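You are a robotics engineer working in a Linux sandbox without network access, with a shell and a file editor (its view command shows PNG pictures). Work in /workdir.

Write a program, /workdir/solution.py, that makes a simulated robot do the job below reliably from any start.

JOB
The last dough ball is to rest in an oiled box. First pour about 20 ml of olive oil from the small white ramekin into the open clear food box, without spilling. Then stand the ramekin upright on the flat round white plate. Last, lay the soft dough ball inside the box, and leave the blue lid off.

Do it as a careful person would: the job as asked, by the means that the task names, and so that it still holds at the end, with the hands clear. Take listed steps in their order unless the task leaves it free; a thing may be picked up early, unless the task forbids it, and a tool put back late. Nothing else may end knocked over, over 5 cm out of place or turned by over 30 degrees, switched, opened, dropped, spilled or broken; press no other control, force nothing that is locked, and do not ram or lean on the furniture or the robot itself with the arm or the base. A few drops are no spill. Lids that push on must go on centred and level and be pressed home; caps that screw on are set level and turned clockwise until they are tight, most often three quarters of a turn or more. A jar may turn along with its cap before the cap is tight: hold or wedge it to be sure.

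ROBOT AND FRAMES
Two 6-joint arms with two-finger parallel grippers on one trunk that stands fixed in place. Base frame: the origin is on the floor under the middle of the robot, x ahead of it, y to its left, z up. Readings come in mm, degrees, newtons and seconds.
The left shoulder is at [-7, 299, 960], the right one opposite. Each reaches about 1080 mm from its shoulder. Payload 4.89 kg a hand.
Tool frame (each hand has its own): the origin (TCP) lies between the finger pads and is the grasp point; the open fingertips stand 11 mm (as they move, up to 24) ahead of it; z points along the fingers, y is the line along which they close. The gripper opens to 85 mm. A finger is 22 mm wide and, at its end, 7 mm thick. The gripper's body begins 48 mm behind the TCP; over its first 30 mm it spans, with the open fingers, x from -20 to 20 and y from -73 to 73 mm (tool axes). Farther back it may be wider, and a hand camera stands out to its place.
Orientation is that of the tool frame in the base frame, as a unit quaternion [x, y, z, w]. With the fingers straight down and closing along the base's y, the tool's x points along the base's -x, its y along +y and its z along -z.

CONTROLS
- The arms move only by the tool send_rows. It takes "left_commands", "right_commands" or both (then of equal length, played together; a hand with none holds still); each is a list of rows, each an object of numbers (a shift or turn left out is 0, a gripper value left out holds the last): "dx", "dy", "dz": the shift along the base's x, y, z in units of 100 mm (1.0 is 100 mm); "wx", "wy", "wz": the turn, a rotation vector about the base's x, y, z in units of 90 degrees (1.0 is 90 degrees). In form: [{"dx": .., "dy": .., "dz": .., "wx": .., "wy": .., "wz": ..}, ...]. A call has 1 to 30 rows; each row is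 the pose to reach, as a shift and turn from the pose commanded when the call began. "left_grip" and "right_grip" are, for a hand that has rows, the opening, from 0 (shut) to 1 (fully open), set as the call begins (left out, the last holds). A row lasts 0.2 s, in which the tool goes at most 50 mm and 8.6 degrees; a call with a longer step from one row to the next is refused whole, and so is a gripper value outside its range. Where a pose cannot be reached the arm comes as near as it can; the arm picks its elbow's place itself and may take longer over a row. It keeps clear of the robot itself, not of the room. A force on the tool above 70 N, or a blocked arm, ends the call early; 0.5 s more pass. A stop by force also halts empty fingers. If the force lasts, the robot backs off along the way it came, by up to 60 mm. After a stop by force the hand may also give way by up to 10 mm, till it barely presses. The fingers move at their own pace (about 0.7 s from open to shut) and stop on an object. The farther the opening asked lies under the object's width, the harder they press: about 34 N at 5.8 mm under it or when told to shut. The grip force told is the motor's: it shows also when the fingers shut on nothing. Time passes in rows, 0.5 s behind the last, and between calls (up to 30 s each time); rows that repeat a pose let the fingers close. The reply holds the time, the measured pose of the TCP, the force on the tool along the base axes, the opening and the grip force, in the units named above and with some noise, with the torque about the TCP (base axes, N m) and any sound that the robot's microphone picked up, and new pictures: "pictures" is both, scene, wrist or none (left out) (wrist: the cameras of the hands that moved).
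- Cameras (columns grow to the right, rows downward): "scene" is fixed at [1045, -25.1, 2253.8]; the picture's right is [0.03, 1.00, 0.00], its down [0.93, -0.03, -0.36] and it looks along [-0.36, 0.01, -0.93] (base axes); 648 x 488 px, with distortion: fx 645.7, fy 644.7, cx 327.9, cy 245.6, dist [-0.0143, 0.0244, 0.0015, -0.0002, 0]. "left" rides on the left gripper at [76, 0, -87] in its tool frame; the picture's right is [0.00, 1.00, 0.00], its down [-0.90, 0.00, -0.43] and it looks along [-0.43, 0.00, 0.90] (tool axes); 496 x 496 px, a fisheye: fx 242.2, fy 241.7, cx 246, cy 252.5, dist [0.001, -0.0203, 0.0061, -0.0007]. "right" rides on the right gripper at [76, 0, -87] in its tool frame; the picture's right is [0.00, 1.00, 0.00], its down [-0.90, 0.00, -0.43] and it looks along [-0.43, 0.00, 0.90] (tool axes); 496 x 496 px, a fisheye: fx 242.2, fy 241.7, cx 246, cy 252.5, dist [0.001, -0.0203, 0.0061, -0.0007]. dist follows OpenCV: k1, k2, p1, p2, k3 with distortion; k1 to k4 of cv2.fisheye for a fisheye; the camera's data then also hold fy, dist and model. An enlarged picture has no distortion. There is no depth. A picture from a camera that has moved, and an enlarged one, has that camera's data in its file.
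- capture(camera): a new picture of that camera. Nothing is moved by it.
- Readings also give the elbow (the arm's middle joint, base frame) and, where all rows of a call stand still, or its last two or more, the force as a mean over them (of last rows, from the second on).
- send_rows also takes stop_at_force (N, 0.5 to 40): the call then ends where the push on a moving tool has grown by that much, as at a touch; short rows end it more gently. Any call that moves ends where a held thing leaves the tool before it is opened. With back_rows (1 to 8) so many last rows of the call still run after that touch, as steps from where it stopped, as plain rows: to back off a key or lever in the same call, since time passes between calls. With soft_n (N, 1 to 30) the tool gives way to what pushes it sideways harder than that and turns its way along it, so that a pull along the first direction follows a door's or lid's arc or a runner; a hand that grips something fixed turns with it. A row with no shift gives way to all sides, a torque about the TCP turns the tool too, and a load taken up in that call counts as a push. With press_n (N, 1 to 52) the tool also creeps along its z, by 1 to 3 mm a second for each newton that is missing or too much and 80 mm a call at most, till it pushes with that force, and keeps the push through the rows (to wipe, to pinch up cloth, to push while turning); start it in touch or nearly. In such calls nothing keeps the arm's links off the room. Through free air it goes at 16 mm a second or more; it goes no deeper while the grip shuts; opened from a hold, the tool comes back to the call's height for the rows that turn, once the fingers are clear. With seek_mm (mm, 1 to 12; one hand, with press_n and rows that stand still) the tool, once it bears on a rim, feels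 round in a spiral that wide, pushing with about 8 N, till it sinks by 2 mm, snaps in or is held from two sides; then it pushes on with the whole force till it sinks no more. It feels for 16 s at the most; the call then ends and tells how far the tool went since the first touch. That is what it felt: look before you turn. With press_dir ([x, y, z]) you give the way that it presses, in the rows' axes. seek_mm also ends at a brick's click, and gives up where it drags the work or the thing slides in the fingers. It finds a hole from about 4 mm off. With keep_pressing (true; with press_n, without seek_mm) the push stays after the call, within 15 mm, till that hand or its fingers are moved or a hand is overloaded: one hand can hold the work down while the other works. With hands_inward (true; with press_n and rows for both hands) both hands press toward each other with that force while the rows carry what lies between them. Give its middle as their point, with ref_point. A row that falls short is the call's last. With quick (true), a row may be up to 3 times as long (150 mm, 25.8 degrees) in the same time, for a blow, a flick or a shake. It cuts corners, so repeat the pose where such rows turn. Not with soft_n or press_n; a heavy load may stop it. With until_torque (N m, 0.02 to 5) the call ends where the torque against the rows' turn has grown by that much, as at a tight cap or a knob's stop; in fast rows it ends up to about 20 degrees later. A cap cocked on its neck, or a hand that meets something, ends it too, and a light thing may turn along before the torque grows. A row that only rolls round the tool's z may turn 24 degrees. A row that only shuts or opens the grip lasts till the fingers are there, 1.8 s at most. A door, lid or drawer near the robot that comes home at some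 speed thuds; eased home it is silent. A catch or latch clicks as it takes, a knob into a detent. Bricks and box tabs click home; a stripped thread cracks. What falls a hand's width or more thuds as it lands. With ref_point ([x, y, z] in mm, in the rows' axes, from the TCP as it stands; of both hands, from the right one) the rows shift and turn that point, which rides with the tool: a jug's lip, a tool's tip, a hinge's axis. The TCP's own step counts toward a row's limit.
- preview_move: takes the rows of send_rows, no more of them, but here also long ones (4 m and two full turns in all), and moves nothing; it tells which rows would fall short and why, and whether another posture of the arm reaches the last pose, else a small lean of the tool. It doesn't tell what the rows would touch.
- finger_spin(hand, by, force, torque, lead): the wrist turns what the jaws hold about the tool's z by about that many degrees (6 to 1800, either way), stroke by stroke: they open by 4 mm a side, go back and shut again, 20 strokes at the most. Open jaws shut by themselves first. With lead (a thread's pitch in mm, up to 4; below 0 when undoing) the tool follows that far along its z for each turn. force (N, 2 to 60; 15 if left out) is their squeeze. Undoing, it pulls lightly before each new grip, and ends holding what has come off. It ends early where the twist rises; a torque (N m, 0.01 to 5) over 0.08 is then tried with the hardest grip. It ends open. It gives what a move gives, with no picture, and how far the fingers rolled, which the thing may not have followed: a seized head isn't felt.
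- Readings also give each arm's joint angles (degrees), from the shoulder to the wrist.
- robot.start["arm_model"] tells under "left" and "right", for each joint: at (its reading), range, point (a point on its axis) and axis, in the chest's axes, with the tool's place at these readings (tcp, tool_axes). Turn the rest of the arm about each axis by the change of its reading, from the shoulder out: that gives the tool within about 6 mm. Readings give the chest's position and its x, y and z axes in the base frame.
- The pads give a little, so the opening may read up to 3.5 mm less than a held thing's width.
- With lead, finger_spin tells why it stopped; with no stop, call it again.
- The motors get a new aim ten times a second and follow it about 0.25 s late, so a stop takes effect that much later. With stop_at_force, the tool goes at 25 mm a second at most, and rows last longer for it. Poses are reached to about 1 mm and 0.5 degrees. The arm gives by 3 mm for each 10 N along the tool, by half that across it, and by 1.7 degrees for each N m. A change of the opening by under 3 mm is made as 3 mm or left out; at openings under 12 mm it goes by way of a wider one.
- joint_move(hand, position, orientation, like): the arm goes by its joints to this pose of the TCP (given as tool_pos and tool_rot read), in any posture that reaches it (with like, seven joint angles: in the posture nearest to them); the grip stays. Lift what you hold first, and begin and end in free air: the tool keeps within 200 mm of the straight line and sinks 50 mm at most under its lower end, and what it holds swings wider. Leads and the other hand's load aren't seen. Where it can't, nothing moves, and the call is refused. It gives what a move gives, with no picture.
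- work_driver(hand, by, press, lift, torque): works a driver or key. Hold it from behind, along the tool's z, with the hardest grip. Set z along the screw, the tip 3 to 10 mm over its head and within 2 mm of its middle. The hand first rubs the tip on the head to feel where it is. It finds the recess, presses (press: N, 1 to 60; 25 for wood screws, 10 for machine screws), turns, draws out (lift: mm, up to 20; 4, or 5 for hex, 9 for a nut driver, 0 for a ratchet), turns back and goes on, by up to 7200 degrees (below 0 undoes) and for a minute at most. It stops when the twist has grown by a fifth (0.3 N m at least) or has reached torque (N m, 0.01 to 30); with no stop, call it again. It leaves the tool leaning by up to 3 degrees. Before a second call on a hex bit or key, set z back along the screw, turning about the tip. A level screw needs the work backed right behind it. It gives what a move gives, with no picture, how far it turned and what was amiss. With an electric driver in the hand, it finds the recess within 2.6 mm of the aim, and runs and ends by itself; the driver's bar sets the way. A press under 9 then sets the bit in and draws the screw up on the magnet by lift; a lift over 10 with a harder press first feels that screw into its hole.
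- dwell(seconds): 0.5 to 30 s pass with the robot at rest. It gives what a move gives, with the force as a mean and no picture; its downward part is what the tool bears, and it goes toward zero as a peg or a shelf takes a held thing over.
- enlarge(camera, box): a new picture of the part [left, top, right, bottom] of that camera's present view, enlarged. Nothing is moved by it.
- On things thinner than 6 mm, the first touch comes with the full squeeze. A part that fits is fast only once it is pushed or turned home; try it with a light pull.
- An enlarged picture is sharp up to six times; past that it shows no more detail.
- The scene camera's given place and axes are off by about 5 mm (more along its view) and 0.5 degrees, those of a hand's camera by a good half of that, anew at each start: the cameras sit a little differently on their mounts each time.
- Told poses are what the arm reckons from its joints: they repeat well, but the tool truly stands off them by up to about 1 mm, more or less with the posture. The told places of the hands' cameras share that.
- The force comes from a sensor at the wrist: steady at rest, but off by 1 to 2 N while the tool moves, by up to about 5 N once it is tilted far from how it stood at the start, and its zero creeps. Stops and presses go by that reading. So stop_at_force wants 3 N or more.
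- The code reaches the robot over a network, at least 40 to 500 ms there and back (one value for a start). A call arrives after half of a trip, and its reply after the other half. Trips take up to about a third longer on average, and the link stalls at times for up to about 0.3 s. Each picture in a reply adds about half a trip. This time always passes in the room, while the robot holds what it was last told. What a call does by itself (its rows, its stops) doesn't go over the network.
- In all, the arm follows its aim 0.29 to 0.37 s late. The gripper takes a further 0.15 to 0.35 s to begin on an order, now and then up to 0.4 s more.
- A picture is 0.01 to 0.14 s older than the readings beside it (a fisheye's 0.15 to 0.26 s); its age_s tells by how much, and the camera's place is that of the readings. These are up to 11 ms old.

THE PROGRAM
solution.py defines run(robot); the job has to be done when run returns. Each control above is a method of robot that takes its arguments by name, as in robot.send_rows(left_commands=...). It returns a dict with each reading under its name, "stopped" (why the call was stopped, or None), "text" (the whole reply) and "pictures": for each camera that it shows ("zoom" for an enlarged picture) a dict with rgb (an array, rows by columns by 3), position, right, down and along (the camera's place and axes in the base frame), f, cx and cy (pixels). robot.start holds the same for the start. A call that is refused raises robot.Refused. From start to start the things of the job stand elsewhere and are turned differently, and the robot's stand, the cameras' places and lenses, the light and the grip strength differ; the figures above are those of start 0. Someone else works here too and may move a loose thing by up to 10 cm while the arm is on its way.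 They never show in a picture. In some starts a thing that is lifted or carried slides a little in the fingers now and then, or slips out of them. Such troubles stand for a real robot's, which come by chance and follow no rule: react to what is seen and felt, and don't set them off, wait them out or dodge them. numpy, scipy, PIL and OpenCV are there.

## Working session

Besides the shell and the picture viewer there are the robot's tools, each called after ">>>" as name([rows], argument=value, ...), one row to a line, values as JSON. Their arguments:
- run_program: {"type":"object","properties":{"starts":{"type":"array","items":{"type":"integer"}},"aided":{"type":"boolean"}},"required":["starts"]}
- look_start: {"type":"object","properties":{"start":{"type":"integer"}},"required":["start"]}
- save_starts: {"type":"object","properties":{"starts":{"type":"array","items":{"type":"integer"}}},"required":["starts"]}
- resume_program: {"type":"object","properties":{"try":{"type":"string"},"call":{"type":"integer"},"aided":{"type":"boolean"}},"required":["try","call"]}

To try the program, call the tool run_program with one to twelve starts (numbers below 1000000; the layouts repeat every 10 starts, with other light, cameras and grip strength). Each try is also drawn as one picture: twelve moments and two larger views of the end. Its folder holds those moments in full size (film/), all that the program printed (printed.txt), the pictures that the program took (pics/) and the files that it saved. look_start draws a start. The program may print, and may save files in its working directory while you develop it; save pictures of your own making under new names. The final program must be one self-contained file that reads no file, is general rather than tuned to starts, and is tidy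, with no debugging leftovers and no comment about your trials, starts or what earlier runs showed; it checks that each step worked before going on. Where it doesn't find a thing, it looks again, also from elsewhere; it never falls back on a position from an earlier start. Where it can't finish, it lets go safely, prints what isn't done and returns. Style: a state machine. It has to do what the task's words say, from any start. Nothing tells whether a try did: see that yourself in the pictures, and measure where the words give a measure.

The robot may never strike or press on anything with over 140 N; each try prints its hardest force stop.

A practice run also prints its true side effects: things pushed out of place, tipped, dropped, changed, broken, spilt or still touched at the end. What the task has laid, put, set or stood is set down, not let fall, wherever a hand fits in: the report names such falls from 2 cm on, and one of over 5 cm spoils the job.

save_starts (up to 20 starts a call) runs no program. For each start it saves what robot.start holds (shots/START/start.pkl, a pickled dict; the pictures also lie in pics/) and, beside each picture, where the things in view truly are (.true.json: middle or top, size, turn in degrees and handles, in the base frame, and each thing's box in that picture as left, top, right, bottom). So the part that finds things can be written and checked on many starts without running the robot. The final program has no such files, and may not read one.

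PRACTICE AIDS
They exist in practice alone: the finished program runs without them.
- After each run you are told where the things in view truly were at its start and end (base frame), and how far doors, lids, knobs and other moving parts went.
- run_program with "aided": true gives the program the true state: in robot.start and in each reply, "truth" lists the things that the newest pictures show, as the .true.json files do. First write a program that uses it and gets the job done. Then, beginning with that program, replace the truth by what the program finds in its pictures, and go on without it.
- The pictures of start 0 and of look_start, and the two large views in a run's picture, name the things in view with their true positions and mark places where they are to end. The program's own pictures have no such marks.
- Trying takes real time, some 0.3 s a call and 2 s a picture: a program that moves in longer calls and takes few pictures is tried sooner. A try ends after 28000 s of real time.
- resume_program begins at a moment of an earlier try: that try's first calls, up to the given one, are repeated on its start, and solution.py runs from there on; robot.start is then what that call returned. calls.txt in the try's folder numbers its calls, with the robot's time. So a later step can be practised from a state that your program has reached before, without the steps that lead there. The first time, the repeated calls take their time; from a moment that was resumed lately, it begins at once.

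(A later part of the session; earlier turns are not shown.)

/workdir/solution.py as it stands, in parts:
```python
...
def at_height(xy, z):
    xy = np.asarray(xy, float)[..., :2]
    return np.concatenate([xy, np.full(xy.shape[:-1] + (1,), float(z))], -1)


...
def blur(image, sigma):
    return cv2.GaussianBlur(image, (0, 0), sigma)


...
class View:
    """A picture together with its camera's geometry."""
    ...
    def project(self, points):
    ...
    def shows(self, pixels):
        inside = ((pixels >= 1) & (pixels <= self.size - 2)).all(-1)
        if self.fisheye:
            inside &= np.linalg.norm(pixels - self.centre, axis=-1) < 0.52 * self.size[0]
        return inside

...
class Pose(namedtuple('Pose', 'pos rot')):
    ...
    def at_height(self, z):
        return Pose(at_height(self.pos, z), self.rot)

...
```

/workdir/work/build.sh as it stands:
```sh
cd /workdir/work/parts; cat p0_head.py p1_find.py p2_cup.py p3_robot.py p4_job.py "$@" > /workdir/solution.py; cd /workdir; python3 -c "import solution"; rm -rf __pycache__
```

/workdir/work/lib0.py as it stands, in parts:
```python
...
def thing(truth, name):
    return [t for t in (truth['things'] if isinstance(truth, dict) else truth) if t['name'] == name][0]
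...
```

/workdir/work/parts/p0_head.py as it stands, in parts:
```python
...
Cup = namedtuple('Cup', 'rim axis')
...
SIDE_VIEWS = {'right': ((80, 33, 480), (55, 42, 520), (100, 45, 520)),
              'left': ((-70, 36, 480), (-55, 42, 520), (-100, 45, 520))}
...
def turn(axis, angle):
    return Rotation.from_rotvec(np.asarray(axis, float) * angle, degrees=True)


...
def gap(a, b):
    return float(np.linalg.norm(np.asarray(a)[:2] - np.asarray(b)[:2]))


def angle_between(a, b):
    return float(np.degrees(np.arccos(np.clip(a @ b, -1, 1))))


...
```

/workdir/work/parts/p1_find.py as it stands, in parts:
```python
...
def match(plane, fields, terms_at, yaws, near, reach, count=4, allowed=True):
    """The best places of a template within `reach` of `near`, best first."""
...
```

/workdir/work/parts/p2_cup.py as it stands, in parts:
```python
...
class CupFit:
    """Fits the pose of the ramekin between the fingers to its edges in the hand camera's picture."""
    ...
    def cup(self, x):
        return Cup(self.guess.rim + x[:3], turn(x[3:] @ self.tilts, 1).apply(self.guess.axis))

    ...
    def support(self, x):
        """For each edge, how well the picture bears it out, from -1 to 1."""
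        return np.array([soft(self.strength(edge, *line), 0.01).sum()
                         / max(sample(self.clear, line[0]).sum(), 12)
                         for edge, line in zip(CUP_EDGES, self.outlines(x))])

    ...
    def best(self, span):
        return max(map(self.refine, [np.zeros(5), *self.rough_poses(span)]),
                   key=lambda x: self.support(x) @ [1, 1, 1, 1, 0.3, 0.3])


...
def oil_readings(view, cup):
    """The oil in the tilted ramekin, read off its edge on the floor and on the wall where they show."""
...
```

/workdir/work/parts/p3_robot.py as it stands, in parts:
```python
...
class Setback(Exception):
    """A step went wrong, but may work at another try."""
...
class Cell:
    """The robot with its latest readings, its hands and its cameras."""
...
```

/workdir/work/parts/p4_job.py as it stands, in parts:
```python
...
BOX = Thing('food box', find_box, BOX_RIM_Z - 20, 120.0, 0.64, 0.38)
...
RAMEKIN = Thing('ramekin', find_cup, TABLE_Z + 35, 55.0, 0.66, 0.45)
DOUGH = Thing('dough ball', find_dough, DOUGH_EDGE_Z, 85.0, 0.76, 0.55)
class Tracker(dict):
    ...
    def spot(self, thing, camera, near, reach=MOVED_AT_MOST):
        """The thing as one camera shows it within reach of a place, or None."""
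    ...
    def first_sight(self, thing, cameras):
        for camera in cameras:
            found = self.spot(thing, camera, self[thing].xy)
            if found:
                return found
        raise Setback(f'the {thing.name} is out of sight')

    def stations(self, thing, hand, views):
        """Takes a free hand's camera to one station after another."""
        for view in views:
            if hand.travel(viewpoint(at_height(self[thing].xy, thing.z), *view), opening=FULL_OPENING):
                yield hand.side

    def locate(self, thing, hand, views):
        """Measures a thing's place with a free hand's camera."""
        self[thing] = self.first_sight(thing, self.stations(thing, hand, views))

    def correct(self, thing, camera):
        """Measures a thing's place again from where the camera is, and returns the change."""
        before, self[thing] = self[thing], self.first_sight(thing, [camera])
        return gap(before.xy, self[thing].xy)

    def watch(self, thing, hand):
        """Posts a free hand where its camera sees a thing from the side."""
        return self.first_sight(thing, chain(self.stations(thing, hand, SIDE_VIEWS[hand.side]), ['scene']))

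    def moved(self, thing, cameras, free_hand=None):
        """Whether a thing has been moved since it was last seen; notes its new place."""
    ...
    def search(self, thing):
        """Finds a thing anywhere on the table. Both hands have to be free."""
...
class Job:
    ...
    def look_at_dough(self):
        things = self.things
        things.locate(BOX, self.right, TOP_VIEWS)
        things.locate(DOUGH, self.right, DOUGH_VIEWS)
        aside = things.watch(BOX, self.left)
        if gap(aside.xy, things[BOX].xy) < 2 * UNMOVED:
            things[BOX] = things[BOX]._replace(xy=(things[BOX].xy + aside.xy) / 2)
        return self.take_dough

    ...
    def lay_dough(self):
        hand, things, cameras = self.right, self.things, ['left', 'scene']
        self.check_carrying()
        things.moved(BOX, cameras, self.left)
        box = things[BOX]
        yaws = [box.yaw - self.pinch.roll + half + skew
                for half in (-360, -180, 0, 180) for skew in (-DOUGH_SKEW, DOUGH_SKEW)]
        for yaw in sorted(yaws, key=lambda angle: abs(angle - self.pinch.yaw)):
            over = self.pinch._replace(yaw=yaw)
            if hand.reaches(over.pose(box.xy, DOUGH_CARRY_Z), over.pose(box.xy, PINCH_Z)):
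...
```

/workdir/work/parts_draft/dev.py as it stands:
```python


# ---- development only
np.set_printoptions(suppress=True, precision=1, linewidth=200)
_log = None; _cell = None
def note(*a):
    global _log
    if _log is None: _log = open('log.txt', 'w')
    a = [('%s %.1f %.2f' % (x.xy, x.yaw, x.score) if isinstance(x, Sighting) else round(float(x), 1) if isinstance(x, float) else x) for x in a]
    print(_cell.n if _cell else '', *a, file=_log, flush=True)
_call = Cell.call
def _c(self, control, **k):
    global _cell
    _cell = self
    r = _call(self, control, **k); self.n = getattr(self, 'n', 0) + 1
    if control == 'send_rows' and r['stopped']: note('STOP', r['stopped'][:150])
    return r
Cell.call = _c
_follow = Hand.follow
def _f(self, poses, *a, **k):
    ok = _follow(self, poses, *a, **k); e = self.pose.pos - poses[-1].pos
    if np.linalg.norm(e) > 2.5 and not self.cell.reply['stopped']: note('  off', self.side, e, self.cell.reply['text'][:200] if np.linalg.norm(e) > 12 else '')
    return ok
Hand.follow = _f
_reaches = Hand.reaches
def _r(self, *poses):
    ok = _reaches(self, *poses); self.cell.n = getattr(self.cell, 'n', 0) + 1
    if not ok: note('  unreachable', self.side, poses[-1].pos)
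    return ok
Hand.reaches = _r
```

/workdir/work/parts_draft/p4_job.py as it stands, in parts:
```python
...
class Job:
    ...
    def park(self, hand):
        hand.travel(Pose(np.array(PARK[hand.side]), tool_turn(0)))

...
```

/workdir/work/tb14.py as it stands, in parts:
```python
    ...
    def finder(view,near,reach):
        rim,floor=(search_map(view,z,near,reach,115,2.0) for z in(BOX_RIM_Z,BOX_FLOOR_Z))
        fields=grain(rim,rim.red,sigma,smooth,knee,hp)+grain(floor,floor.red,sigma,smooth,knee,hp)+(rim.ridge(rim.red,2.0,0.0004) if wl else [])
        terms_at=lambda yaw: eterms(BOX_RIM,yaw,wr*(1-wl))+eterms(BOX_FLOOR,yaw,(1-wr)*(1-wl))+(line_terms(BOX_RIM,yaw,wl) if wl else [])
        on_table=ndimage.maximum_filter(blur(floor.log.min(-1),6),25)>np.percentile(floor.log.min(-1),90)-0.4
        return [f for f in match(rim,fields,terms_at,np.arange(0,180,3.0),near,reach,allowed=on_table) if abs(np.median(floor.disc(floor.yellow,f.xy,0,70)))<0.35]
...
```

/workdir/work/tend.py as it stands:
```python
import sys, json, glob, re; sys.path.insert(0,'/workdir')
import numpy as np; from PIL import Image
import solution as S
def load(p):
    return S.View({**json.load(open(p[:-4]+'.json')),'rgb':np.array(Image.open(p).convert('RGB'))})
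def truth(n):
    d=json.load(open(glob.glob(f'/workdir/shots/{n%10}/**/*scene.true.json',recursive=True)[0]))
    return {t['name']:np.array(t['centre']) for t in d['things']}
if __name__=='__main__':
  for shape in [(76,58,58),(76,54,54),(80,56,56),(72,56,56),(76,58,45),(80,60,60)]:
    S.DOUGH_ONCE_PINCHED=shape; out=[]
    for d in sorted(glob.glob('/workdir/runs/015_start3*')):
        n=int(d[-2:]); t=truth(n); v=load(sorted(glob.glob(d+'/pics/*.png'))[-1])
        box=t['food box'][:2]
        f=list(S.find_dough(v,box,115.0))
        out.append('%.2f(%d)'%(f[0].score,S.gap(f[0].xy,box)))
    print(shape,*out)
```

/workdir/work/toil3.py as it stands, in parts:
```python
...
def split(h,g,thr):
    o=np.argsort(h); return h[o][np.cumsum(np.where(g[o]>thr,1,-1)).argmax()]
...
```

```bash
cd /workdir && cat > work/expo4.py <<'EOF'
import glob,os,cv2,numpy as np,json,sys,re,pickle
sys.path.insert(0,'/workdir')
import solution as S
rows={}
dirs=glob.glob('/workdir/runs/*_start*')+glob.glob('/workdir/shots/*')
for d in dirs:
    n=int(re.findall(r'\d+',d)[-1])
    if n in rows: continue
    r=[]
    for cam in('scene','left','right'):
        f=glob.glob(d+f'/pics/000_{cam}.png')
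        if not f: break
        p=json.load(open(f[0][:-4]+'.json')); p['rgb']=cv2.imread(f[0])[...,::-1]
        v=S.View(p)
        def at(xs,ys,z):
            xy=np.stack(np.meshgrid(xs,ys),-1).reshape(-1,2)
            px=v.project(S.at_height(xy,z)); px=px[v.shows(px)].astype(int)
            return p['rgb'][px[:,1],px[:,0]].astype(float)
        t=at(np.arange(560,760,8.),np.arange(-300,300,8.),900)
        fl=at(np.arange(250,420,8.),np.arange(-450,450,8.),0)
        fl=fl[(fl[:,0]>fl[:,2]*1.12)]
        g=p['rgb'].astype(np.float32).mean(-1)
        noise=np.median(np.abs(g-cv2.blur(g,(3,3)))[g>60])
        sharp=np.percentile(np.abs(cv2.Laplacian(cv2.GaussianBlur(g,(0,0),.7),-1)),98)/np.percentile(np.abs(cv2.Laplacian(cv2.GaussianBlur(g,(0,0),2.5),-1)),98)
        tm=np.percentile(t,70,axis=0)
        r.append([(t.min(1)>=252).mean(),np.median(fl[:,1]) if len(fl)>20 else np.nan,np.log(tm[0]/tm[2]),np.log(tm[1]**2/tm[0]/tm[2])/2,noise,sharp,tm.mean()])
    else: rows[n]=np.array(r)
pickle.dump(rows,open('/workdir/work/cams.pkl','wb'))
print(len(rows))
for i,cam in enumerate(('scene','left','right')):
    for j,name in enumerate(('clip','floor','warm','green','noise','sharp','table')):
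        o=sorted((n for n in rows if np.isfinite(rows[n][i,j])),key=lambda n:-rows[n][i,j])
        f=lambda n:'%d:%.3g'%(n,rows[n][i,j])
        print(cam,name,'med %.3g'%np.nanmedian([rows[n][i,j] for n in o]),'hi',*map(f,o[:7 if j<2 else 3]),*(['lo',*map(f,o[-3:])] if j else []))
EOF
python3 work/expo4.py
```

```text
266
scene clip med 0 hi 59:0.682 1033:0.583 56:0.215 633:0.149 92:0.103 38915:0.101 1003:0.0875
scene floor med 112 hi 31:205 1230:189 48:174 1047:166 1068:164 18:163 47:163 lo 777773:92 10:91 63:89
scene warm med -0.0718 hi 31:0.321 812:0.0986 1002:0.0822 lo 66:-0.19 1044:-0.19 1037:-0.194
scene green med -0.00419 hi 1064:0.0372 1055:0.0285 1057:0.0275 lo 31:-0.0337 812:-0.0359 35:-0.0372
scene noise med 0.889 hi 1045:1.67 211888:1.63 1062:1.59 lo 1030:0.519 1081:0.519 29:0.481
scene sharp med 8.36 hi 93:10.6 1034:10.6 36:10.5 lo 214:6.34 1075:6.22 201:5.91
scene table med 227 hi 1033:255 59:255 48:252 lo 1048:196 1009:190 1083:159
left clip med 0 hi 15:0.813 43:0.797 53:0.792 85:0.722 24:0.702 51246:0.672 47:0.671
left floor med 129 hi 15:179 53:172 85:162 43:160 4411:159 24:157 633:156 lo 28:101 777773:101 73587:99
left warm med -0.0309 hi 30:0.0836 69:0.0817 38915:0.0639 lo 1068:-0.134 1078:-0.146 1028:-0.153
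left green med 0 hi 1060:0.0262 3299:0.0248 1020:0.0243 lo 1034:-0.0185 93:-0.0199 57:-0.0207
left noise med 1 hi 871203:1.74 1093:1.7 42:1.67 lo 67:0.593 1019:0.593 1097:0.556
left sharp med 6.1 hi 1068:9.22 1083:9.11 1048:8.76 lo 38:3.73 17:3.68 8:3.48
left table med 237 hi 1598:255 24:255 25674:255 lo 777773:195 207:194 73587:192
right clip med 0 hi 72114:0.897 208:0.867 1038:0.826 59:0.815 89:0.811 1062:0.806 1082:0.795
right floor med 129 hi 72114:178 1062:164 1082:162 1038:160 89:159 59:159 92:158 lo 1070:94 39:89 33:16
right warm med -0.022 hi 10313:0.144 1083:0.0886 80:0.087 lo 1028:-0.147 1059:-0.159 1093:-0.279
right green med 0 hi 1093:0.0533 1044:0.0473 204:0.0324 lo 10313:-0.0265 1036:-0.0342 73587:-0.0473
right noise med 0.926 hi 1069:1.74 50:1.7 2465:1.7 lo 17654:0.556 208:0.556 1077:0.519
right sharp med 6.44 hi 3:9.91 67:9.44 903216:9.44 lo 1009:3.66 10313:3.65 1022:3.65
right table med 238 hi 90:255 108:255 11:255 lo 1070:182 39:172 33:41.3
numpy/_core/fromnumeric.py:3860: RuntimeWarning: Mean of empty slice.
  return _methods._mean(a, axis=axis, dtype=dtype,
numpy/_core/_methods.py:144: RuntimeWarning: invalid value encountered in divide
  ret = ret.dtype.type(ret / rcount)
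```

```bash
cd /workdir/work && nproc && cat > tgain.py <<'EOF'
from tend import *; from pic import pic
from multiprocessing import Pool
import pickle, collections
TH={t.name:t for t in (S.BOX,S.PLATE,S.RAMEKIN,S.DOUGH)}
def looks(pats):
    for pat in pats:
        for d in sorted(glob.glob('/workdir/runs/'+pat)):
            run=d.split('/')[-1]; L=open(d+'/log.txt').read(); off={}
            for cam in('left','right'):
                g=re.search(r"'%s': array\(\[(.*?)\]"%cam,L); off[cam]=float(g[1].split(',')[2]) if g else 0
            state=''
            for l in L.splitlines():
                g=re.match(r'\d+ == (\w+)',l)
                if g: state=g[1]
                g=re.match(r'(\d+) spot (food box|plate|ramekin|dough ball) (\w+) \[(.*?)\] (\S+) (\S+)',l)
                if g:
                    try: f=pic(run,int(g[1]))
                    except ValueError: continue
                    yield dict(run=run,file=f,thing=g[2],cam=g[3],state=state,off=off.get(g[3],0),xy=np.array(g[4].split(),float),score=float(g[6]))
def bright(f,top):
    p=json.load(open(f[:-4]+'.json')); rgb=np.array(Image.open(f).convert('RGB')).astype(float)
    if top:
        rgb=np.minimum(rgb*top/np.percentile(rgb.mean(-1),90),255)
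        rgb=np.clip(rgb+np.random.default_rng(1).normal(0,1.0,rgb.shape),0,255).round()
    return S.View({**p,'rgb':rgb})
TOPS=(0,262,275,295,320)
def one(r):
    t=TH[r['thing']]; out=[]; base=None
    for top in TOPS:
        v=bright(r['file'],top); v.origin=v.origin+r['off']*v.axes[2]
        f=next(t.finder(v,r['xy'],115.0),None)
        if base is None: base=f
        if base is None: return None
        g=next(t.finder(v,base.xy+[3,-3],5.5),None)
        out.append((f.score if f else 0,S.gap(f.xy,base.xy) if f else 0,g.score if g else 0,S.gap(g.xy,base.xy) if g else 0))
    return out
if __name__=='__main__':
    R=list(looks(['036_*','032_start9*']))
    with Pool(6) as p: O=p.map(one,R)
    pickle.dump((R,O),open('gain.pkl','wb'))
    G=collections.defaultdict(list)
    for r,o in zip(R,O):
        if o: G[r['thing'],r['cam'],r['state']].append(o)
    for k,o in sorted(G.items()):
        o=np.array(o); t=TH[k[0]]; s=''
        for j in range(len(TOPS)):
            sure=o[:,j,0]>=t.sure; faint=~sure&(o[:,j,2]>=t.faint)
            s+=' | %2d/%3.0f %2d/%2.0f'%(sure.sum(),o[sure,j,1].max(initial=0),faint.sum(),o[faint,j,3].max(initial=0))
        print('%-10s %-5s %-15s %2d'%(*k,len(o))+s)
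EOF
OMP_NUM_THREADS=1 OPENBLAS_NUM_THREADS=1 timeout 570 python3 tgain.py
```

```text
2
dough ball left  take_dough       1 |  1/  0  0/ 0 |  1/  1  0/ 0 |  1/  2  0/ 0 |  0/  0  1/ 3 |  0/  0  0/ 0
dough ball right check_dough     16 | 15/  0  1/ 0 | 11/  2  5/ 3 |  1/  1  4/ 3 |  0/  0  1/ 2 |  0/  0  0/ 0
dough ball right look_at_dough   16 | 16/  0  0/ 0 | 14/  1  2/ 2 |  4/  2 10/ 3 |  0/  0  3/ 3 |  0/  0  0/ 0
dough ball right take_dough      31 | 31/  0  0/ 0 | 24/  5  7/ 5 |  6/  3 23/ 5 |  0/  0  5/ 2 |  0/  0  0/ 0
dough ball scene let_go          16 | 16/  0  0/ 0 | 15/  1  1/ 0 | 15/  2  0/ 0 |  2/  1 13/ 1 |  0/  0  2/ 0
food box   left  lay_dough       32 | 17/  0 15/ 1 | 16/  1 16/ 2 | 16/  1 16/ 2 | 15/  3 13/ 7 |  3/  2 15/ 7
food box   left  let_go           1 |  1/  0  0/ 0 |  1/  1  0/ 0 |  1/  1  0/ 0 |  1/  1  0/ 0 |  0/  0  1/ 1
food box   left  look_at_dough   16 | 16/  0  0/ 0 | 16/  0  0/ 0 | 16/  1  0/ 0 | 15/  4  1/ 4 |  4/  3 12/10
food box   right carry_to_box    32 | 18/  0 14/ 1 | 18/  1 14/ 1 | 15/  2 14/ 3 |  2/  2 11/ 9 |  0/  0  2/ 1
food box   right check_dough     16 | 16/  0  0/ 0 | 14/  1  2/ 2 |  4/  1 10/ 2 |  1/  2  2/ 3 |  0/  0  1/ 4
food box   right let_go          32 | 31/  0  1/ 0 | 30/  1  1/ 0 | 14/  2 13/ 2 |  2/  2  6/ 2 |  0/  0  0/ 0
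food box   right look_at_dough   16 | 15/  0  1/ 0 | 14/  1  1/ 0 |  4/  1  9/ 1 |  1/  2  1/ 0 |  0/  0  0/ 0
food box   right pour            16 |  0/  0 16/ 1 |  0/  0 16/ 1 |  0/  0 15/ 3 |  0/  0 10/ 6 |  0/  0  3/ 8
food box   scene let_go          15 | 15/  0  0/ 0 | 15/  2  0/ 0 | 10/  3  3/ 3 |  2/  1  3/ 3 |  0/  0  1/ 1
plate      left  check_ramekin   16 | 16/  0  0/ 0 | 16/  0  0/ 0 | 16/  1  0/ 0 | 10/  1  6/ 1 |  0/  0  4/ 1
plate      left  let_go          16 | 16/  0  0/ 0 | 16/  0  0/ 0 | 16/  1  0/ 0 | 11/  1  5/ 1 |  0/  0  5/ 1
plate      left  stand_ramekin    7 |  0/  0  7/ 2 |  0/  0  7/ 2 |  0/  0  7/ 2 |  0/  0  3/ 2 |  0/  0  2/ 2
plate      scene let_go          16 | 16/  0  0/ 0 | 16/  0  0/ 0 | 16/  1  0/ 0 | 16/  1  0/ 0 | 15/  1  1/ 1
plate      scene stand_ramekin   41 | 19/  0 22/ 2 | 19/  0 22/ 3 | 19/  1 22/ 2 | 17/  2 24/ 2 |  7/  1 33/ 5
ramekin    left  check_ramekin   16 | 16/  0  0/ 0 | 16/  1  0/ 0 | 16/  1  0/ 0 | 16/  2  0/ 0 | 16/  2  0/ 0
ramekin    left  look_at_ramekin 16 | 16/  0  0/ 0 | 16/  0  0/ 0 | 16/  1  0/ 0 | 16/  2  0/ 0 | 16/  2  0/ 0
ramekin    left  take_ramekin    32 | 28/  0  4/ 0 | 26/  0  6/ 0 | 26/  1  6/ 0 | 23/  1  9/ 0 | 16/  1 16/ 1
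ramekin    scene let_go          16 | 16/  0  0/ 0 | 16/  1  0/ 0 | 15/  1  1/ 1 | 15/  2  1/ 1 | 15/  3  1/ 1
```

```bash
cd /workdir && cmp solution.py work/solution_v038.py && echo "solution.py = clean v038"; ls work/parts; grep -n "first_sight\|\.locate(\|\.correct(\|\.watch(\|\.moved(\|SIDE_VIEWS\|TOP_VIEWS\|DOUGH_VIEWS" work/parts/p*.py; cat work/summ.py
```

```text
solution.py = clean v038
dev.py
inject.py
p0_head.py
p1_find.py
p2_cup.py
p3_robot.py
p4_job.py
probe.py
reach.py
spill.py
spill_all.py
work/parts/p0_head.py:59:TOP_VIEWS = ((0, 10, 320), (30, 25, 330), (-30, 30, 380))
work/parts/p0_head.py:61:DOUGH_VIEWS = ((10, 35, 330), (30, 45, 380), (0, 55, 460))
work/parts/p0_head.py:62:SIDE_VIEWS = {'right': ((80, 33, 480), (55, 42, 520), (100, 45, 520)),
work/parts/p4_job.py:40:    def first_sight(self, thing, cameras):
work/parts/p4_job.py:55:        self[thing] = self.first_sight(thing, self.stations(thing, hand, views))
work/parts/p4_job.py:59:        before, self[thing] = self[thing], self.first_sight(thing, [camera])
work/parts/p4_job.py:64:        return self.first_sight(thing, chain(self.stations(thing, hand, SIDE_VIEWS[hand.side]), ['scene']))
work/parts/p4_job.py:69:            cameras = chain(cameras, self.stations(thing, free_hand, SIDE_VIEWS[free_hand.side]))
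work/parts/p4_job.py:70:        found = self.first_sight(thing, cameras)
work/parts/p4_job.py:207:        things.locate(BOX, self.right, TOP_VIEWS)
work/parts/p4_job.py:208:        things.watch(BOX, self.right)
work/parts/p4_job.py:210:        things.locate(PLATE, self.left, TOP_VIEWS)
work/parts/p4_job.py:275:        self.things.locate(RAMEKIN, self.left, CUP_VIEWS)
work/parts/p4_job.py:282:        if things.correct(RAMEKIN, 'left') > UNMOVED:
work/parts/p4_job.py:285:        if things.moved(RAMEKIN, ['left']):
work/parts/p4_job.py:322:        return self.things.moved(BOX, ['right', 'scene'], self.right)
work/parts/p4_job.py:378:        return self.things.moved(PLATE, ['scene', 'left', 'right'], self.right)
work/parts/p4_job.py:405:        things.locate(PLATE, self.left, TOP_VIEWS)
work/parts/p4_job.py:406:        things.locate(RAMEKIN, self.left, CUP_VIEWS)
work/parts/p4_job.py:438:        things.locate(BOX, self.right, TOP_VIEWS)
work/parts/p4_job.py:439:        things.locate(DOUGH, self.right, DOUGH_VIEWS)
work/parts/p4_job.py:440:        aside = things.watch(BOX, self.left)
work/parts/p4_job.py:449:        if things.correct(DOUGH, 'right') > UNMOVED:
work/parts/p4_job.py:453:        if things.moved(DOUGH, ['right', 'left', 'scene']):
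work/parts/p4_job.py:477:        things.moved(BOX, cameras, self.left)
work/parts/p4_job.py:486:        if things.moved(BOX, cameras, self.left):
work/parts/p4_job.py:507:        things.locate(BOX, self.right, TOP_VIEWS)
work/parts/p4_job.py:508:        things.locate(DOUGH, self.right, TOP_VIEWS[:1] + DOUGH_VIEWS)
import sys,re,glob
for d in sorted(glob.glob('runs/%s_*'%sys.argv[1])):
    L=open(d+'/log.txt').read().splitlines()
    held=[[float(v) for v in re.findall(r'-?\d+\.?\d*',l.split('held')[1])] for l in L if '  held ' in l]
    z=[h[2] for h in held]; sw=[h[3] for h in held]; ty=[h[4] for h in held]
    ev=[l for l in L if 'MOVED' in l or '!!' in l or 'left the tool' in l or 'None' in l or ' off ' in l]
    touch=[l.split('[')[1].split()[2].strip(']') for l in L if 'touch' in l and 'True' in l]
    refit=sum(1 for l in L if ' fit ' in l and ' fit 9.0' not in l)
    print(d[5:], 'z %.0f..%.0f'%(min(z),max(z)), 'sw %.0f..%.0f'%(min(sw),max(sw)), 'ty %.0f..%.0f'%(min(ty),max(ty)), 'pours',sum('== pour' in l for l in L),'refit',refit,'touch',touch, [e[:60] for e in ev])
```

```bash
cd /workdir/work && cp -r parts parts_v038 && cat > tgain2.py <<'EOF'
"""in-hand fit and oil gauge on brightened pictures"""
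from tend import *; from pic import pic
from tgain import bright
from multiprocessing import Pool
def cases(pats):
    for pat in pats:
        for d in sorted(glob.glob('/workdir/runs/'+pat)):
            run=d.split('/')[-1]; L=open(d+'/log.txt').read()
            g=re.search(r"'left': array\(\[(.*?)\]",L); off=float(g[1].split(',')[2]) if g else 0
            for l in L.splitlines():
                g=re.match(r'(\d+) oil \[(.*?)\] cup (\[.*?\]) (\[.*?\])',l)
                if g: yield dict(run=run,file=pic(run,int(g[1])),off=off,oil=np.array(g[2].split(),float),cup=S.Cup(np.array(eval(g[3])),np.array(eval(g[4]))))
def fingers(v):
    A=np.array([[0,1,0],[-.902,0,-.431],[-.431,0,.902]])
    return v.origin-(v.axes.T@A)@S.CAMERA_ON_TOOL
TOPS=(0,275,295,320)
def one(r):
    out=[]
    for top in TOPS:
        v=bright(r['file'],top); v.origin=v.origin+r['off']*v.axes[2]
        guess=S.Cup(r['cup'].rim+[1.5,-1,1],S.turn([1,0,0],1.5).apply(r['cup'].axis))
        fit=S.CupFit(v,guess,fingers(v)); x=fit.best(9.0); cup=fit.cup(x)
        oil=S.oil_readings(v,cup)
        out.append('%.2f %3.1f %3.1f %-11s'%(fit.support(x)[:4].min(),np.linalg.norm(cup.rim-r['cup'].rim),S.angle_between(cup.axis,r['cup'].axis),'/'.join('%.1f'%o for o in oil)))
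    return r['run'][9:].ljust(6)+' %2.0f | '%S.angle_between(r['cup'].axis,S.UP)+' | '.join(out)
if __name__=='__main__':
    R=list(cases(sys.argv[1:] or ['036_*']))
    with Pool(2) as p:
        for l in p.imap(one,R): print(l)
EOF
OMP_NUM_THREADS=1 OPENBLAS_NUM_THREADS=1 timeout 570 python3 tgain2.py
```

```text
73      1 | 0.96 0.1 1.4             | 0.91 0.3 1.4             | 0.77 0.4 1.4             | 0.72 0.7 1.4            
73     27 | 0.93 0.0 1.4 37.3/36.8   | 0.91 0.3 1.4 37.2/37.1   | 0.77 0.6 1.4 37.3/37.0   | 0.70 0.2 1.4 37.2/36.7  
73     27 | 0.92 0.0 1.4 15.2/17.7   | 0.89 0.2 1.4 15.3/17.5   | 0.76 0.5 1.4 15.3/17.7   | 0.66 0.2 1.4 15.1/18.1  
74      1 | 0.96 0.0 1.3             | 0.93 0.1 1.3             | 0.82 0.1 1.3             | 0.74 0.3 1.3            
74     27 | 0.93 0.1 1.4 39.3/38.6   | 0.88 0.0 1.4 39.1/38.8   | 0.75 0.4 1.4 39.2/39.2   | 0.35 5.6 11.9 31.3/54.3  
74     27 | 0.93 0.2 1.4 16.2/18.4   | 0.88 0.1 1.3 16.2/18.9   | 0.74 0.3 1.4 16.3/18.9   | 0.63 5.4 6.2 12.0/35.6  
75      1 | 0.96 0.1 1.3             | 0.94 0.1 1.3             | 0.83 0.1 1.3             | 0.71 0.4 1.3            
75     27 | 0.92 0.1 1.3 38.4/38.0   | 0.91 0.1 1.4 38.0/38.2   | 0.84 0.2 1.3 38.1/38.3   | 0.69 0.4 1.4 38.1/39.0  
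75     27 | 0.95 0.0 1.3 16.7/18.0   | 0.94 0.1 1.3 16.9/18.0   | 0.88 0.2 1.3 16.9/18.0   | 0.71 0.4 1.4 16.8/18.2  
81      1 | 0.95 0.0 1.3             | 0.93 0.3 1.3             | 0.83 0.5 1.4             | 0.67 3.5 2.2            
81     27 | 0.94 0.2 1.3 39.5/39.6   | 0.89 0.5 1.4 39.1/39.3   | 0.77 0.8 1.4 39.7/39.8   | 0.52 1.8 3.8 40.2/38.9  
81     27 | 0.87 0.1 1.3 18.3/21.5   | 0.84 0.4 1.4 18.4/21.7   | 0.72 3.7 2.2 19.2/22.1   | 0.66 2.2 1.9 17.6/21.2  
87      1 | 0.97 0.0 1.4 20.6        | 0.93 0.2 1.4             | 0.92 0.2 1.4             | 0.85 0.1 1.4            
87     27 | 0.96 0.0 1.3 39.6/38.5   | 0.94 0.1 1.3 39.4/38.6   | 0.86 0.0 1.4 39.7/38.4   | 0.73 0.2 1.4 39.5/39.0  
87     27 | 0.79 0.1 1.3 17.7/19.6   | 0.79 0.1 1.3 17.5/20.0   | 0.80 0.1 1.3 17.9/20.2   | 0.66 11.8 4.0 15.5/41.2  
871203  1 | 0.97 0.1 1.3             | 0.95 0.1 1.4             | 0.86 0.1 1.3             | 0.73 0.1 1.3            
871203 27 | 0.95 0.0 1.3 38.9/38.6   | 0.92 0.1 1.4 38.8/38.9   | 0.83 0.4 1.4 38.5/39.0   | 0.70 0.9 1.5 38.5/39.8  
871203 27 | 0.91 0.0 1.4 16.1/17.9   | 0.91 0.1 1.4 16.1/18.0   | 0.81 0.2 1.4 16.1/17.7   | 0.70 0.3 1.4 16.1/18.2  
89      1 | 0.96 0.2 1.3 21.0        | 0.96 0.1 1.3             | 0.92 0.1 1.4             | 0.81 0.3 1.4            
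89     27 | 0.96 0.2 1.4 38.2/39.4   | 0.93 0.3 1.4 38.3/39.3   | 0.83 0.3 1.4 38.4/39.4   | 0.53 1.5 3.6 38.8/38.8  
89     28 | 0.96 0.0 1.3 17.1/19.2   | 0.93 0.2 1.3 17.2/19.5   | 0.83 0.3 1.3 17.4/19.4   | 0.62 1.8 1.6 17.5/19.8  
92      1 | 0.94 0.1 1.3             | 0.90 0.2 1.3             | 0.78 0.2 1.4             | 0.73 3.1 2.1            
92     27 | 0.92 0.0 1.4 38.1/40.5   | 0.89 0.4 1.4 38.1/39.8   | 0.81 0.7 1.4 38.3/40.0   | 0.69 2.5 1.9 38.8/41.9  
92     27 | 0.93 0.1 1.3 17.6/20.9   | 0.90 0.4 1.4 17.7/20.9   | 0.80 2.3 1.8 18.3/20.9   | 0.68 3.4 2.2 18.5/21.1  
```

```bash
cd /workdir && python3 - <<'EOF'
p='work/parts/p4_job.py'; s=open(p).read()
def sub(a,b):
    global s
    assert s.count(a)==1,a
    s=s.replace(a,b)
sub('''        for camera in cameras:
            found = self.spot(thing, camera, self[thing].xy)
            if found:
                return found
        raise Setback(f'the {thing.name} is out of sight')
''','''        """The thing near its known place as the first of these cameras that can see it shows it, or None."""
        return next(filter(None, (self.spot(thing, camera, self[thing].xy) for camera in cameras)), None)

    def must_see(self, thing, cameras):
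        found = self.first_sight(thing, cameras)
        if not found:
            raise Setback(f'the {thing.name} is out of sight')
        return found
''')
sub('''        """Measures a thing's place with a free hand's camera."""
        self[thing] = self.first_sight(thing, self.stations(thing, hand, views))
''','''        """Measures a thing's place with a hand's camera, or else with the others. Both hands have to be free."""
        found = self.first_sight(thing, self.stations(thing, hand, views))
        if not found:
            other = self.cell.left if hand is self.cell.right else self.cell.right
            mirrored = tuple((-yaw, slant, distance) for yaw, slant, distance in views)
            hand.park()
            found = self.first_sight(thing, self.stations(thing, other, mirrored + SIDE_VIEWS[other.side]))
            other.park()
        self[thing] = found or self.must_see(thing, ['scene'])
''')
sub('''        """Measures a thing's place again from where the camera is, and returns the change."""
        before, self[thing] = self[thing], self.first_sight(thing, [camera])
''','''        """Measures a thing's place again if the camera can see it from where it is; returns the change."""
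        before, self[thing] = self[thing], self.first_sight(thing, [camera]) or self[thing]
''')
sub('''        """Posts a free hand where its camera sees a thing from the side."""
        return self.first_sight(thing, chain(self.stations(thing, hand, SIDE_VIEWS[hand.side]), ['scene']))
''','''        """Posts a free hand at a thing's side; returns what its camera sees of it from there, or None."""
        return self.first_sight(thing, self.stations(thing, hand, SIDE_VIEWS[hand.side]))
''')
sub('''        found = self.first_sight(thing, cameras)
        if self.unmoved''','''        found = self.must_see(thing, cameras)
        if self.unmoved''')
sub("things.moved(RAMEKIN, ['left'])","things.moved(RAMEKIN, ['left', 'right', 'scene'])")
sub("moved(BOX, ['right', 'scene'], self.right)","moved(BOX, ['right', 'scene', 'left'], self.right)")
sub("if gap(aside.xy,","if aside and gap(aside.xy,")
sub("moved(DOUGH, ['right', 'left', 'scene'])","moved(DOUGH, ['right', 'left', 'scene'], self.left)")
sub("self.things, ['left', 'scene']","self.things, ['left', 'scene', 'right']")
open(p,'w').write(s)
EOF
cat > work/parts/bright.py <<'EOF'


# ---- one camera overexposed, development only
import os, re
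_START = int(re.findall(r'start(\d+)', os.getcwd() + ' ' + os.path.realpath('.'))[-1]) if 'start' in os.getcwd() else 0
_CAM, _TOP = {5: ('right', 305), 6: ('left', 298), 7: ('scene', 310), 8: ('right', 282), 9: ('left', 282)}.get(_START // 100, (None, 0))
_view = Cell.view
def _bright(cell, camera, picture):
    if camera == _CAM:
        rgb = picture['rgb'].astype(float)
        rgb = np.minimum(rgb * _TOP / np.percentile(rgb.mean(-1), 90), 255)
        picture = {**picture, 'rgb': np.clip(rgb + np.random.default_rng(1).normal(0, 1.0, rgb.shape), 0, 255).round()}
    return _view(cell, camera, picture)
Cell.view = _bright
EOF
sh work/build.sh dev.py bright.py; sed -n 36,84p work/parts/p4_job.py
```

```text
            if self.unmoved(thing, same) and same.score >= max(thing.faint, best.score - 0.1):
                return same
        return best if best.score >= thing.sure else None

    def first_sight(self, thing, cameras):
        """The thing near its known place as the first of these cameras that can see it shows it, or None."""
        return next(filter(None, (self.spot(thing, camera, self[thing].xy) for camera in cameras)), None)

    def must_see(self, thing, cameras):
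        found = self.first_sight(thing, cameras)
        if not found:
            raise Setback(f'the {thing.name} is out of sight')
        return found

    def stations(self, thing, hand, views):
        """Takes a free hand's camera to one station after another."""
        for view in views:
            if hand.travel(viewpoint(at_height(self[thing].xy, thing.z), *view), opening=FULL_OPENING):
                yield hand.side

    def locate(self, thing, hand, views):
        """Measures a thing's place with a hand's camera, or else with the others. Both hands have to be free."""
        found = self.first_sight(thing, self.stations(thing, hand, views))
        if not found:
            other = self.cell.left if hand is self.cell.right else self.cell.right
            mirrored = tuple((-yaw, slant, distance) for yaw, slant, distance in views)
            hand.park()
            found = self.first_sight(thing, self.stations(thing, other, mirrored + SIDE_VIEWS[other.side]))
            other.park()
        self[thing] = found or self.must_see(thing, ['scene'])

    def correct(self, thing, camera):
        """Measures a thing's place again if the camera can see it from where it is; returns the change."""
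        before, self[thing] = self[thing], self.first_sight(thing, [camera]) or self[thing]
        return gap(before.xy, self[thing].xy)

    def watch(self, thing, hand):
        """Posts a free hand at a thing's side; returns what its camera sees of it from there, or None."""
        return self.first_sight(thing, self.stations(thing, hand, SIDE_VIEWS[hand.side]))

    def moved(self, thing, cameras, free_hand=None):
        """Whether a thing has been moved since it was last seen; notes its new place."""
        if free_hand:
            cameras = chain(cameras, self.stations(thing, free_hand, SIDE_VIEWS[free_hand.side]))
        found = self.must_see(thing, cameras)
        if self.unmoved(thing, found):
            return False
        self[thing] = found
        self.moves[thing] += 1
```

>>> run_program(starts=[72114,500,503,505,508,601,603,607])

```text
start 72114: the program ran to its end; ended at 405 s after 231 calls; force stops 0; side effects: none; picture: runs/046_start72114/film.png
truly, at the start (base frame, mm): oil ramekin middle [682.0, 78.0, 923.0], turned 179.0 degrees; food box middle [591.0, -130.0, 934.0], turned -54.0 degrees; side plate middle [580.0, 417.0, 910.0], turned 174.0 degrees; dough ball middle [885.0, -179.0, 917.0]; lid middle [650.0, -400.0, 918.0], turned -90.0 degrees
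truly, at the end (base frame, mm): oil ramekin middle [580.0, 420.0, 929.0], turned -177.0 degrees; food box middle [591.0, -130.0, 934.0], turned -54.0 degrees; side plate middle [580.0, 417.0, 910.0], turned 174.0 degrees; dough ball middle [591.0, -134.0, 921.0]; lid middle [650.0, -400.0, 918.0], turned -90.0 degrees
Oil poured: 20.7 of 38.8 ml.
All done.

start 500: the program ran to its end; ended at 331 s after 226 calls; force stops 0; side effects: none; picture: runs/046_start500/film.png
truly, at the start (base frame, mm): oil ramekin middle [679.0, 12.0, 923.0], turned 70.0 degrees; food box middle [607.0, -184.0, 934.0], turned -2.0 degrees; side plate middle [650.0, 230.0, 910.0], turned -90.0 degrees; dough ball middle [885.0, -229.0, 917.0]
truly, at the end (base frame, mm): oil ramekin middle [652.0, 232.0, 929.0], turned 68.0 degrees; food box middle [607.0, -184.0, 934.0], turned -2.0 degrees; side plate middle [650.0, 230.0, 910.0], turned -90.0 degrees; dough ball middle [610.0, -185.0, 921.0]; lid middle [650.0, -450.0, 918.0], turned -90.0 degrees
truly, parts that move: kitchen scale tare button slides from 0 (shut) to 2 (open) mm: -0 at the start, -0 to -0 on the way, -0 at the end
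Oil poured: 21.0 of 40.5 ml.
All done.

start 503: the program ran to its end; ended at 320 s after 235 calls; force stops 0; side effects: none; picture: runs/046_start503/film.png
truly, at the start (base frame, mm): oil ramekin middle [736.0, 69.0, 923.0], turned 163.0 degrees; food box middle [686.0, -149.0, 934.0], turned 82.0 degrees; side plate middle [632.0, 326.0, 910.0], turned 87.0 degrees; dough ball middle [935.0, -279.0, 917.0]; lid middle [700.0, -500.0, 918.0], turned -90.0 degrees
truly, at the end (base frame, mm): oil ramekin middle [633.0, 328.0, 929.0], turned 163.0 degrees; food box middle [686.0, -149.0, 934.0], turned 82.0 degrees; side plate middle [632.0, 326.0, 910.0], turned 87.0 degrees; dough ball middle [689.0, -147.0, 921.0]
truly, parts that move: kitchen scale tare button slides from 0 (shut) to 2 (open) mm: -0 at the start, -0 to -0 on the way, -0 at the end
Oil poured: 21.3 of 37.7 ml.
All done.

start 505: the program ran to its end; ended at 318 s after 227 calls; force stops 0; side effects: none; picture: runs/046_start505/film.png
truly, at the start (base frame, mm): oil ramekin middle [715.0, 61.0, 923.0], turned -57.0 degrees; food box middle [641.0, -173.0, 934.0], turned 168.0 degrees; side plate middle [641.0, 320.0, 910.0], turned 6.0 degrees; dough ball middle [935.0, -179.0, 917.0]; lid middle [700.0, -400.0, 918.0], turned -90.0 degrees
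truly, at the end (base frame, mm): oil ramekin middle [640.0, 322.0, 929.0], turned -58.0 degrees; food box middle [642.0, -173.0, 934.0], turned 168.0 degrees; side plate middle [641.0, 320.0, 910.0], turned 6.0 degrees; dough ball middle [645.0, -172.0, 921.0]
truly, parts that move: kitchen scale tare button slides from 0 (shut) to 2 (open) mm: -0 at the start, -0 to -0 on the way, -0 at the end
Oil poured: 19.8 of 38.7 ml.
All done.

start 508: the program ran to its end; ended at 392 s after 223 calls; force stops 0; side effects: none; picture: runs/046_start508/film.png
truly, at the start (base frame, mm): oil ramekin middle [547.0, 222.0, 923.0], turned -145.0 degrees; food box middle [527.0, -105.0, 934.0], turned -96.0 degrees; side plate middle [524.0, 447.0, 910.0], turned 93.0 degrees; dough ball middle [835.0, -179.0, 917.0]
truly, at the end (base frame, mm): oil ramekin middle [525.0, 449.0, 929.0], turned -146.0 degrees; food box middle [530.0, -104.0, 934.0], turned -96.0 degrees; side plate middle [524.0, 447.0, 910.0], turned 93.0 degrees; dough ball middle [532.0, -105.0, 922.0]; lid middle [600.0, -400.0, 918.0], turned -90.0 degrees; basil sprig middle [720.0, 476.0, 989.0], turned -85.0 degrees; basil sprig middle [762.0, 413.0, 997.0], turned -111.0 degrees; basil sprig middle [753.0, 504.0, 999.0], turned -103.0 degrees
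truly, parts that move: kitchen scale tare button slides from 0 (shut) to 2 (open) mm: -0 at the start, -0 to -0 on the way, -0 at the end
Oil poured: 20.0 of 38.4 ml.
All done.

start 601: the program ran to its end; ended at 281 s after 144 calls; force stops 0; side effects: none; picture: runs/046_start601/film.png
truly, at the start (base frame, mm): oil ramekin middle [590.0, 100.0, 923.0], turned -90.0 degrees; food box middle [535.0, -72.0, 934.0], turned 76.0 degrees; side plate middle [563.0, 269.0, 910.0], turned -83.0 degrees; dough ball middle [835.0, -179.0, 917.0]; lid middle [600.0, -400.0, 918.0], turned -90.0 degrees
truly, at the end (base frame, mm): oil ramekin middle [564.0, 274.0, 929.0], turned -82.0 degrees; food box middle [535.0, -72.0, 934.0], turned 76.0 degrees; side plate middle [563.0, 269.0, 910.0], turned -83.0 degrees; dough ball middle [535.0, -67.0, 921.0]; lid middle [600.0, -400.0, 918.0], turned -90.0 degrees; basil sprig middle [720.0, 476.0, 989.0], turned -85.0 degrees; basil sprig middle [762.0, 413.0, 997.0], turned -111.0 degrees; basil sprig middle [753.0, 504.0, 999.0], turned -103.0 degrees
Oil poured: 19.7 of 39.9 ml.
All done.

start 603: the program ran to its end; ended at 272 s after 147 calls; force stops 0; side effects: none; picture: runs/046_start603/film.png
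truly, at the start (base frame, mm): oil ramekin middle [736.0, 69.0, 923.0], turned 163.0 degrees; food box middle [686.0, -149.0, 934.0], turned 82.0 degrees; side plate middle [632.0, 326.0, 910.0], turned 87.0 degrees; dough ball middle [935.0, -279.0, 917.0]
truly, at the end (base frame, mm): oil ramekin middle [629.0, 331.0, 929.0], turned 168.0 degrees; food box middle [687.0, -147.0, 934.0], turned 82.0 degrees; side plate middle [632.0, 326.0, 910.0], turned 87.0 degrees; dough ball middle [682.0, -139.0, 922.0]
truly, parts that move: kitchen scale tare button slides from 0 (shut) to 2 (open) mm: -0 at the start, -0 to -0 on the way, -0 at the end
Oil poured: 21.5 of 38.2 ml.
All done.

start 607: the program ran to its end; ended at 204 s after 145 calls; force stops 0; side effects: none; picture: runs/046_start607/film.png
truly, at the start (base frame, mm): oil ramekin middle [615.0, -43.0, 923.0], turned 78.0 degrees; food box middle [547.0, -254.0, 934.0], turned 10.0 degrees; side plate middle [527.0, 199.0, 910.0], turned 96.0 degrees; dough ball middle [835.0, -279.0, 917.0]; lid middle [600.0, -500.0, 918.0], turned -90.0 degrees
truly, at the end (base frame, mm): oil ramekin middle [530.0, 200.0, 929.0], turned 80.0 degrees; food box middle [547.0, -254.0, 934.0], turned 10.0 degrees; side plate middle [527.0, 199.0, 910.0], turned 96.0 degrees; dough ball middle [549.0, -252.0, 923.0]; lid middle [600.0, -500.0, 918.0], turned -90.0 degrees; basil sprig middle [720.0, 376.0, 989.0], turned -85.0 degrees; basil sprig middle [753.0, 404.0, 999.0], turned -103.0 degrees; basil sprig middle [762.0, 313.0, 997.0], turned -111.0 degrees
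Oil poured: 19.8 of 39.7 ml.
All done.
```

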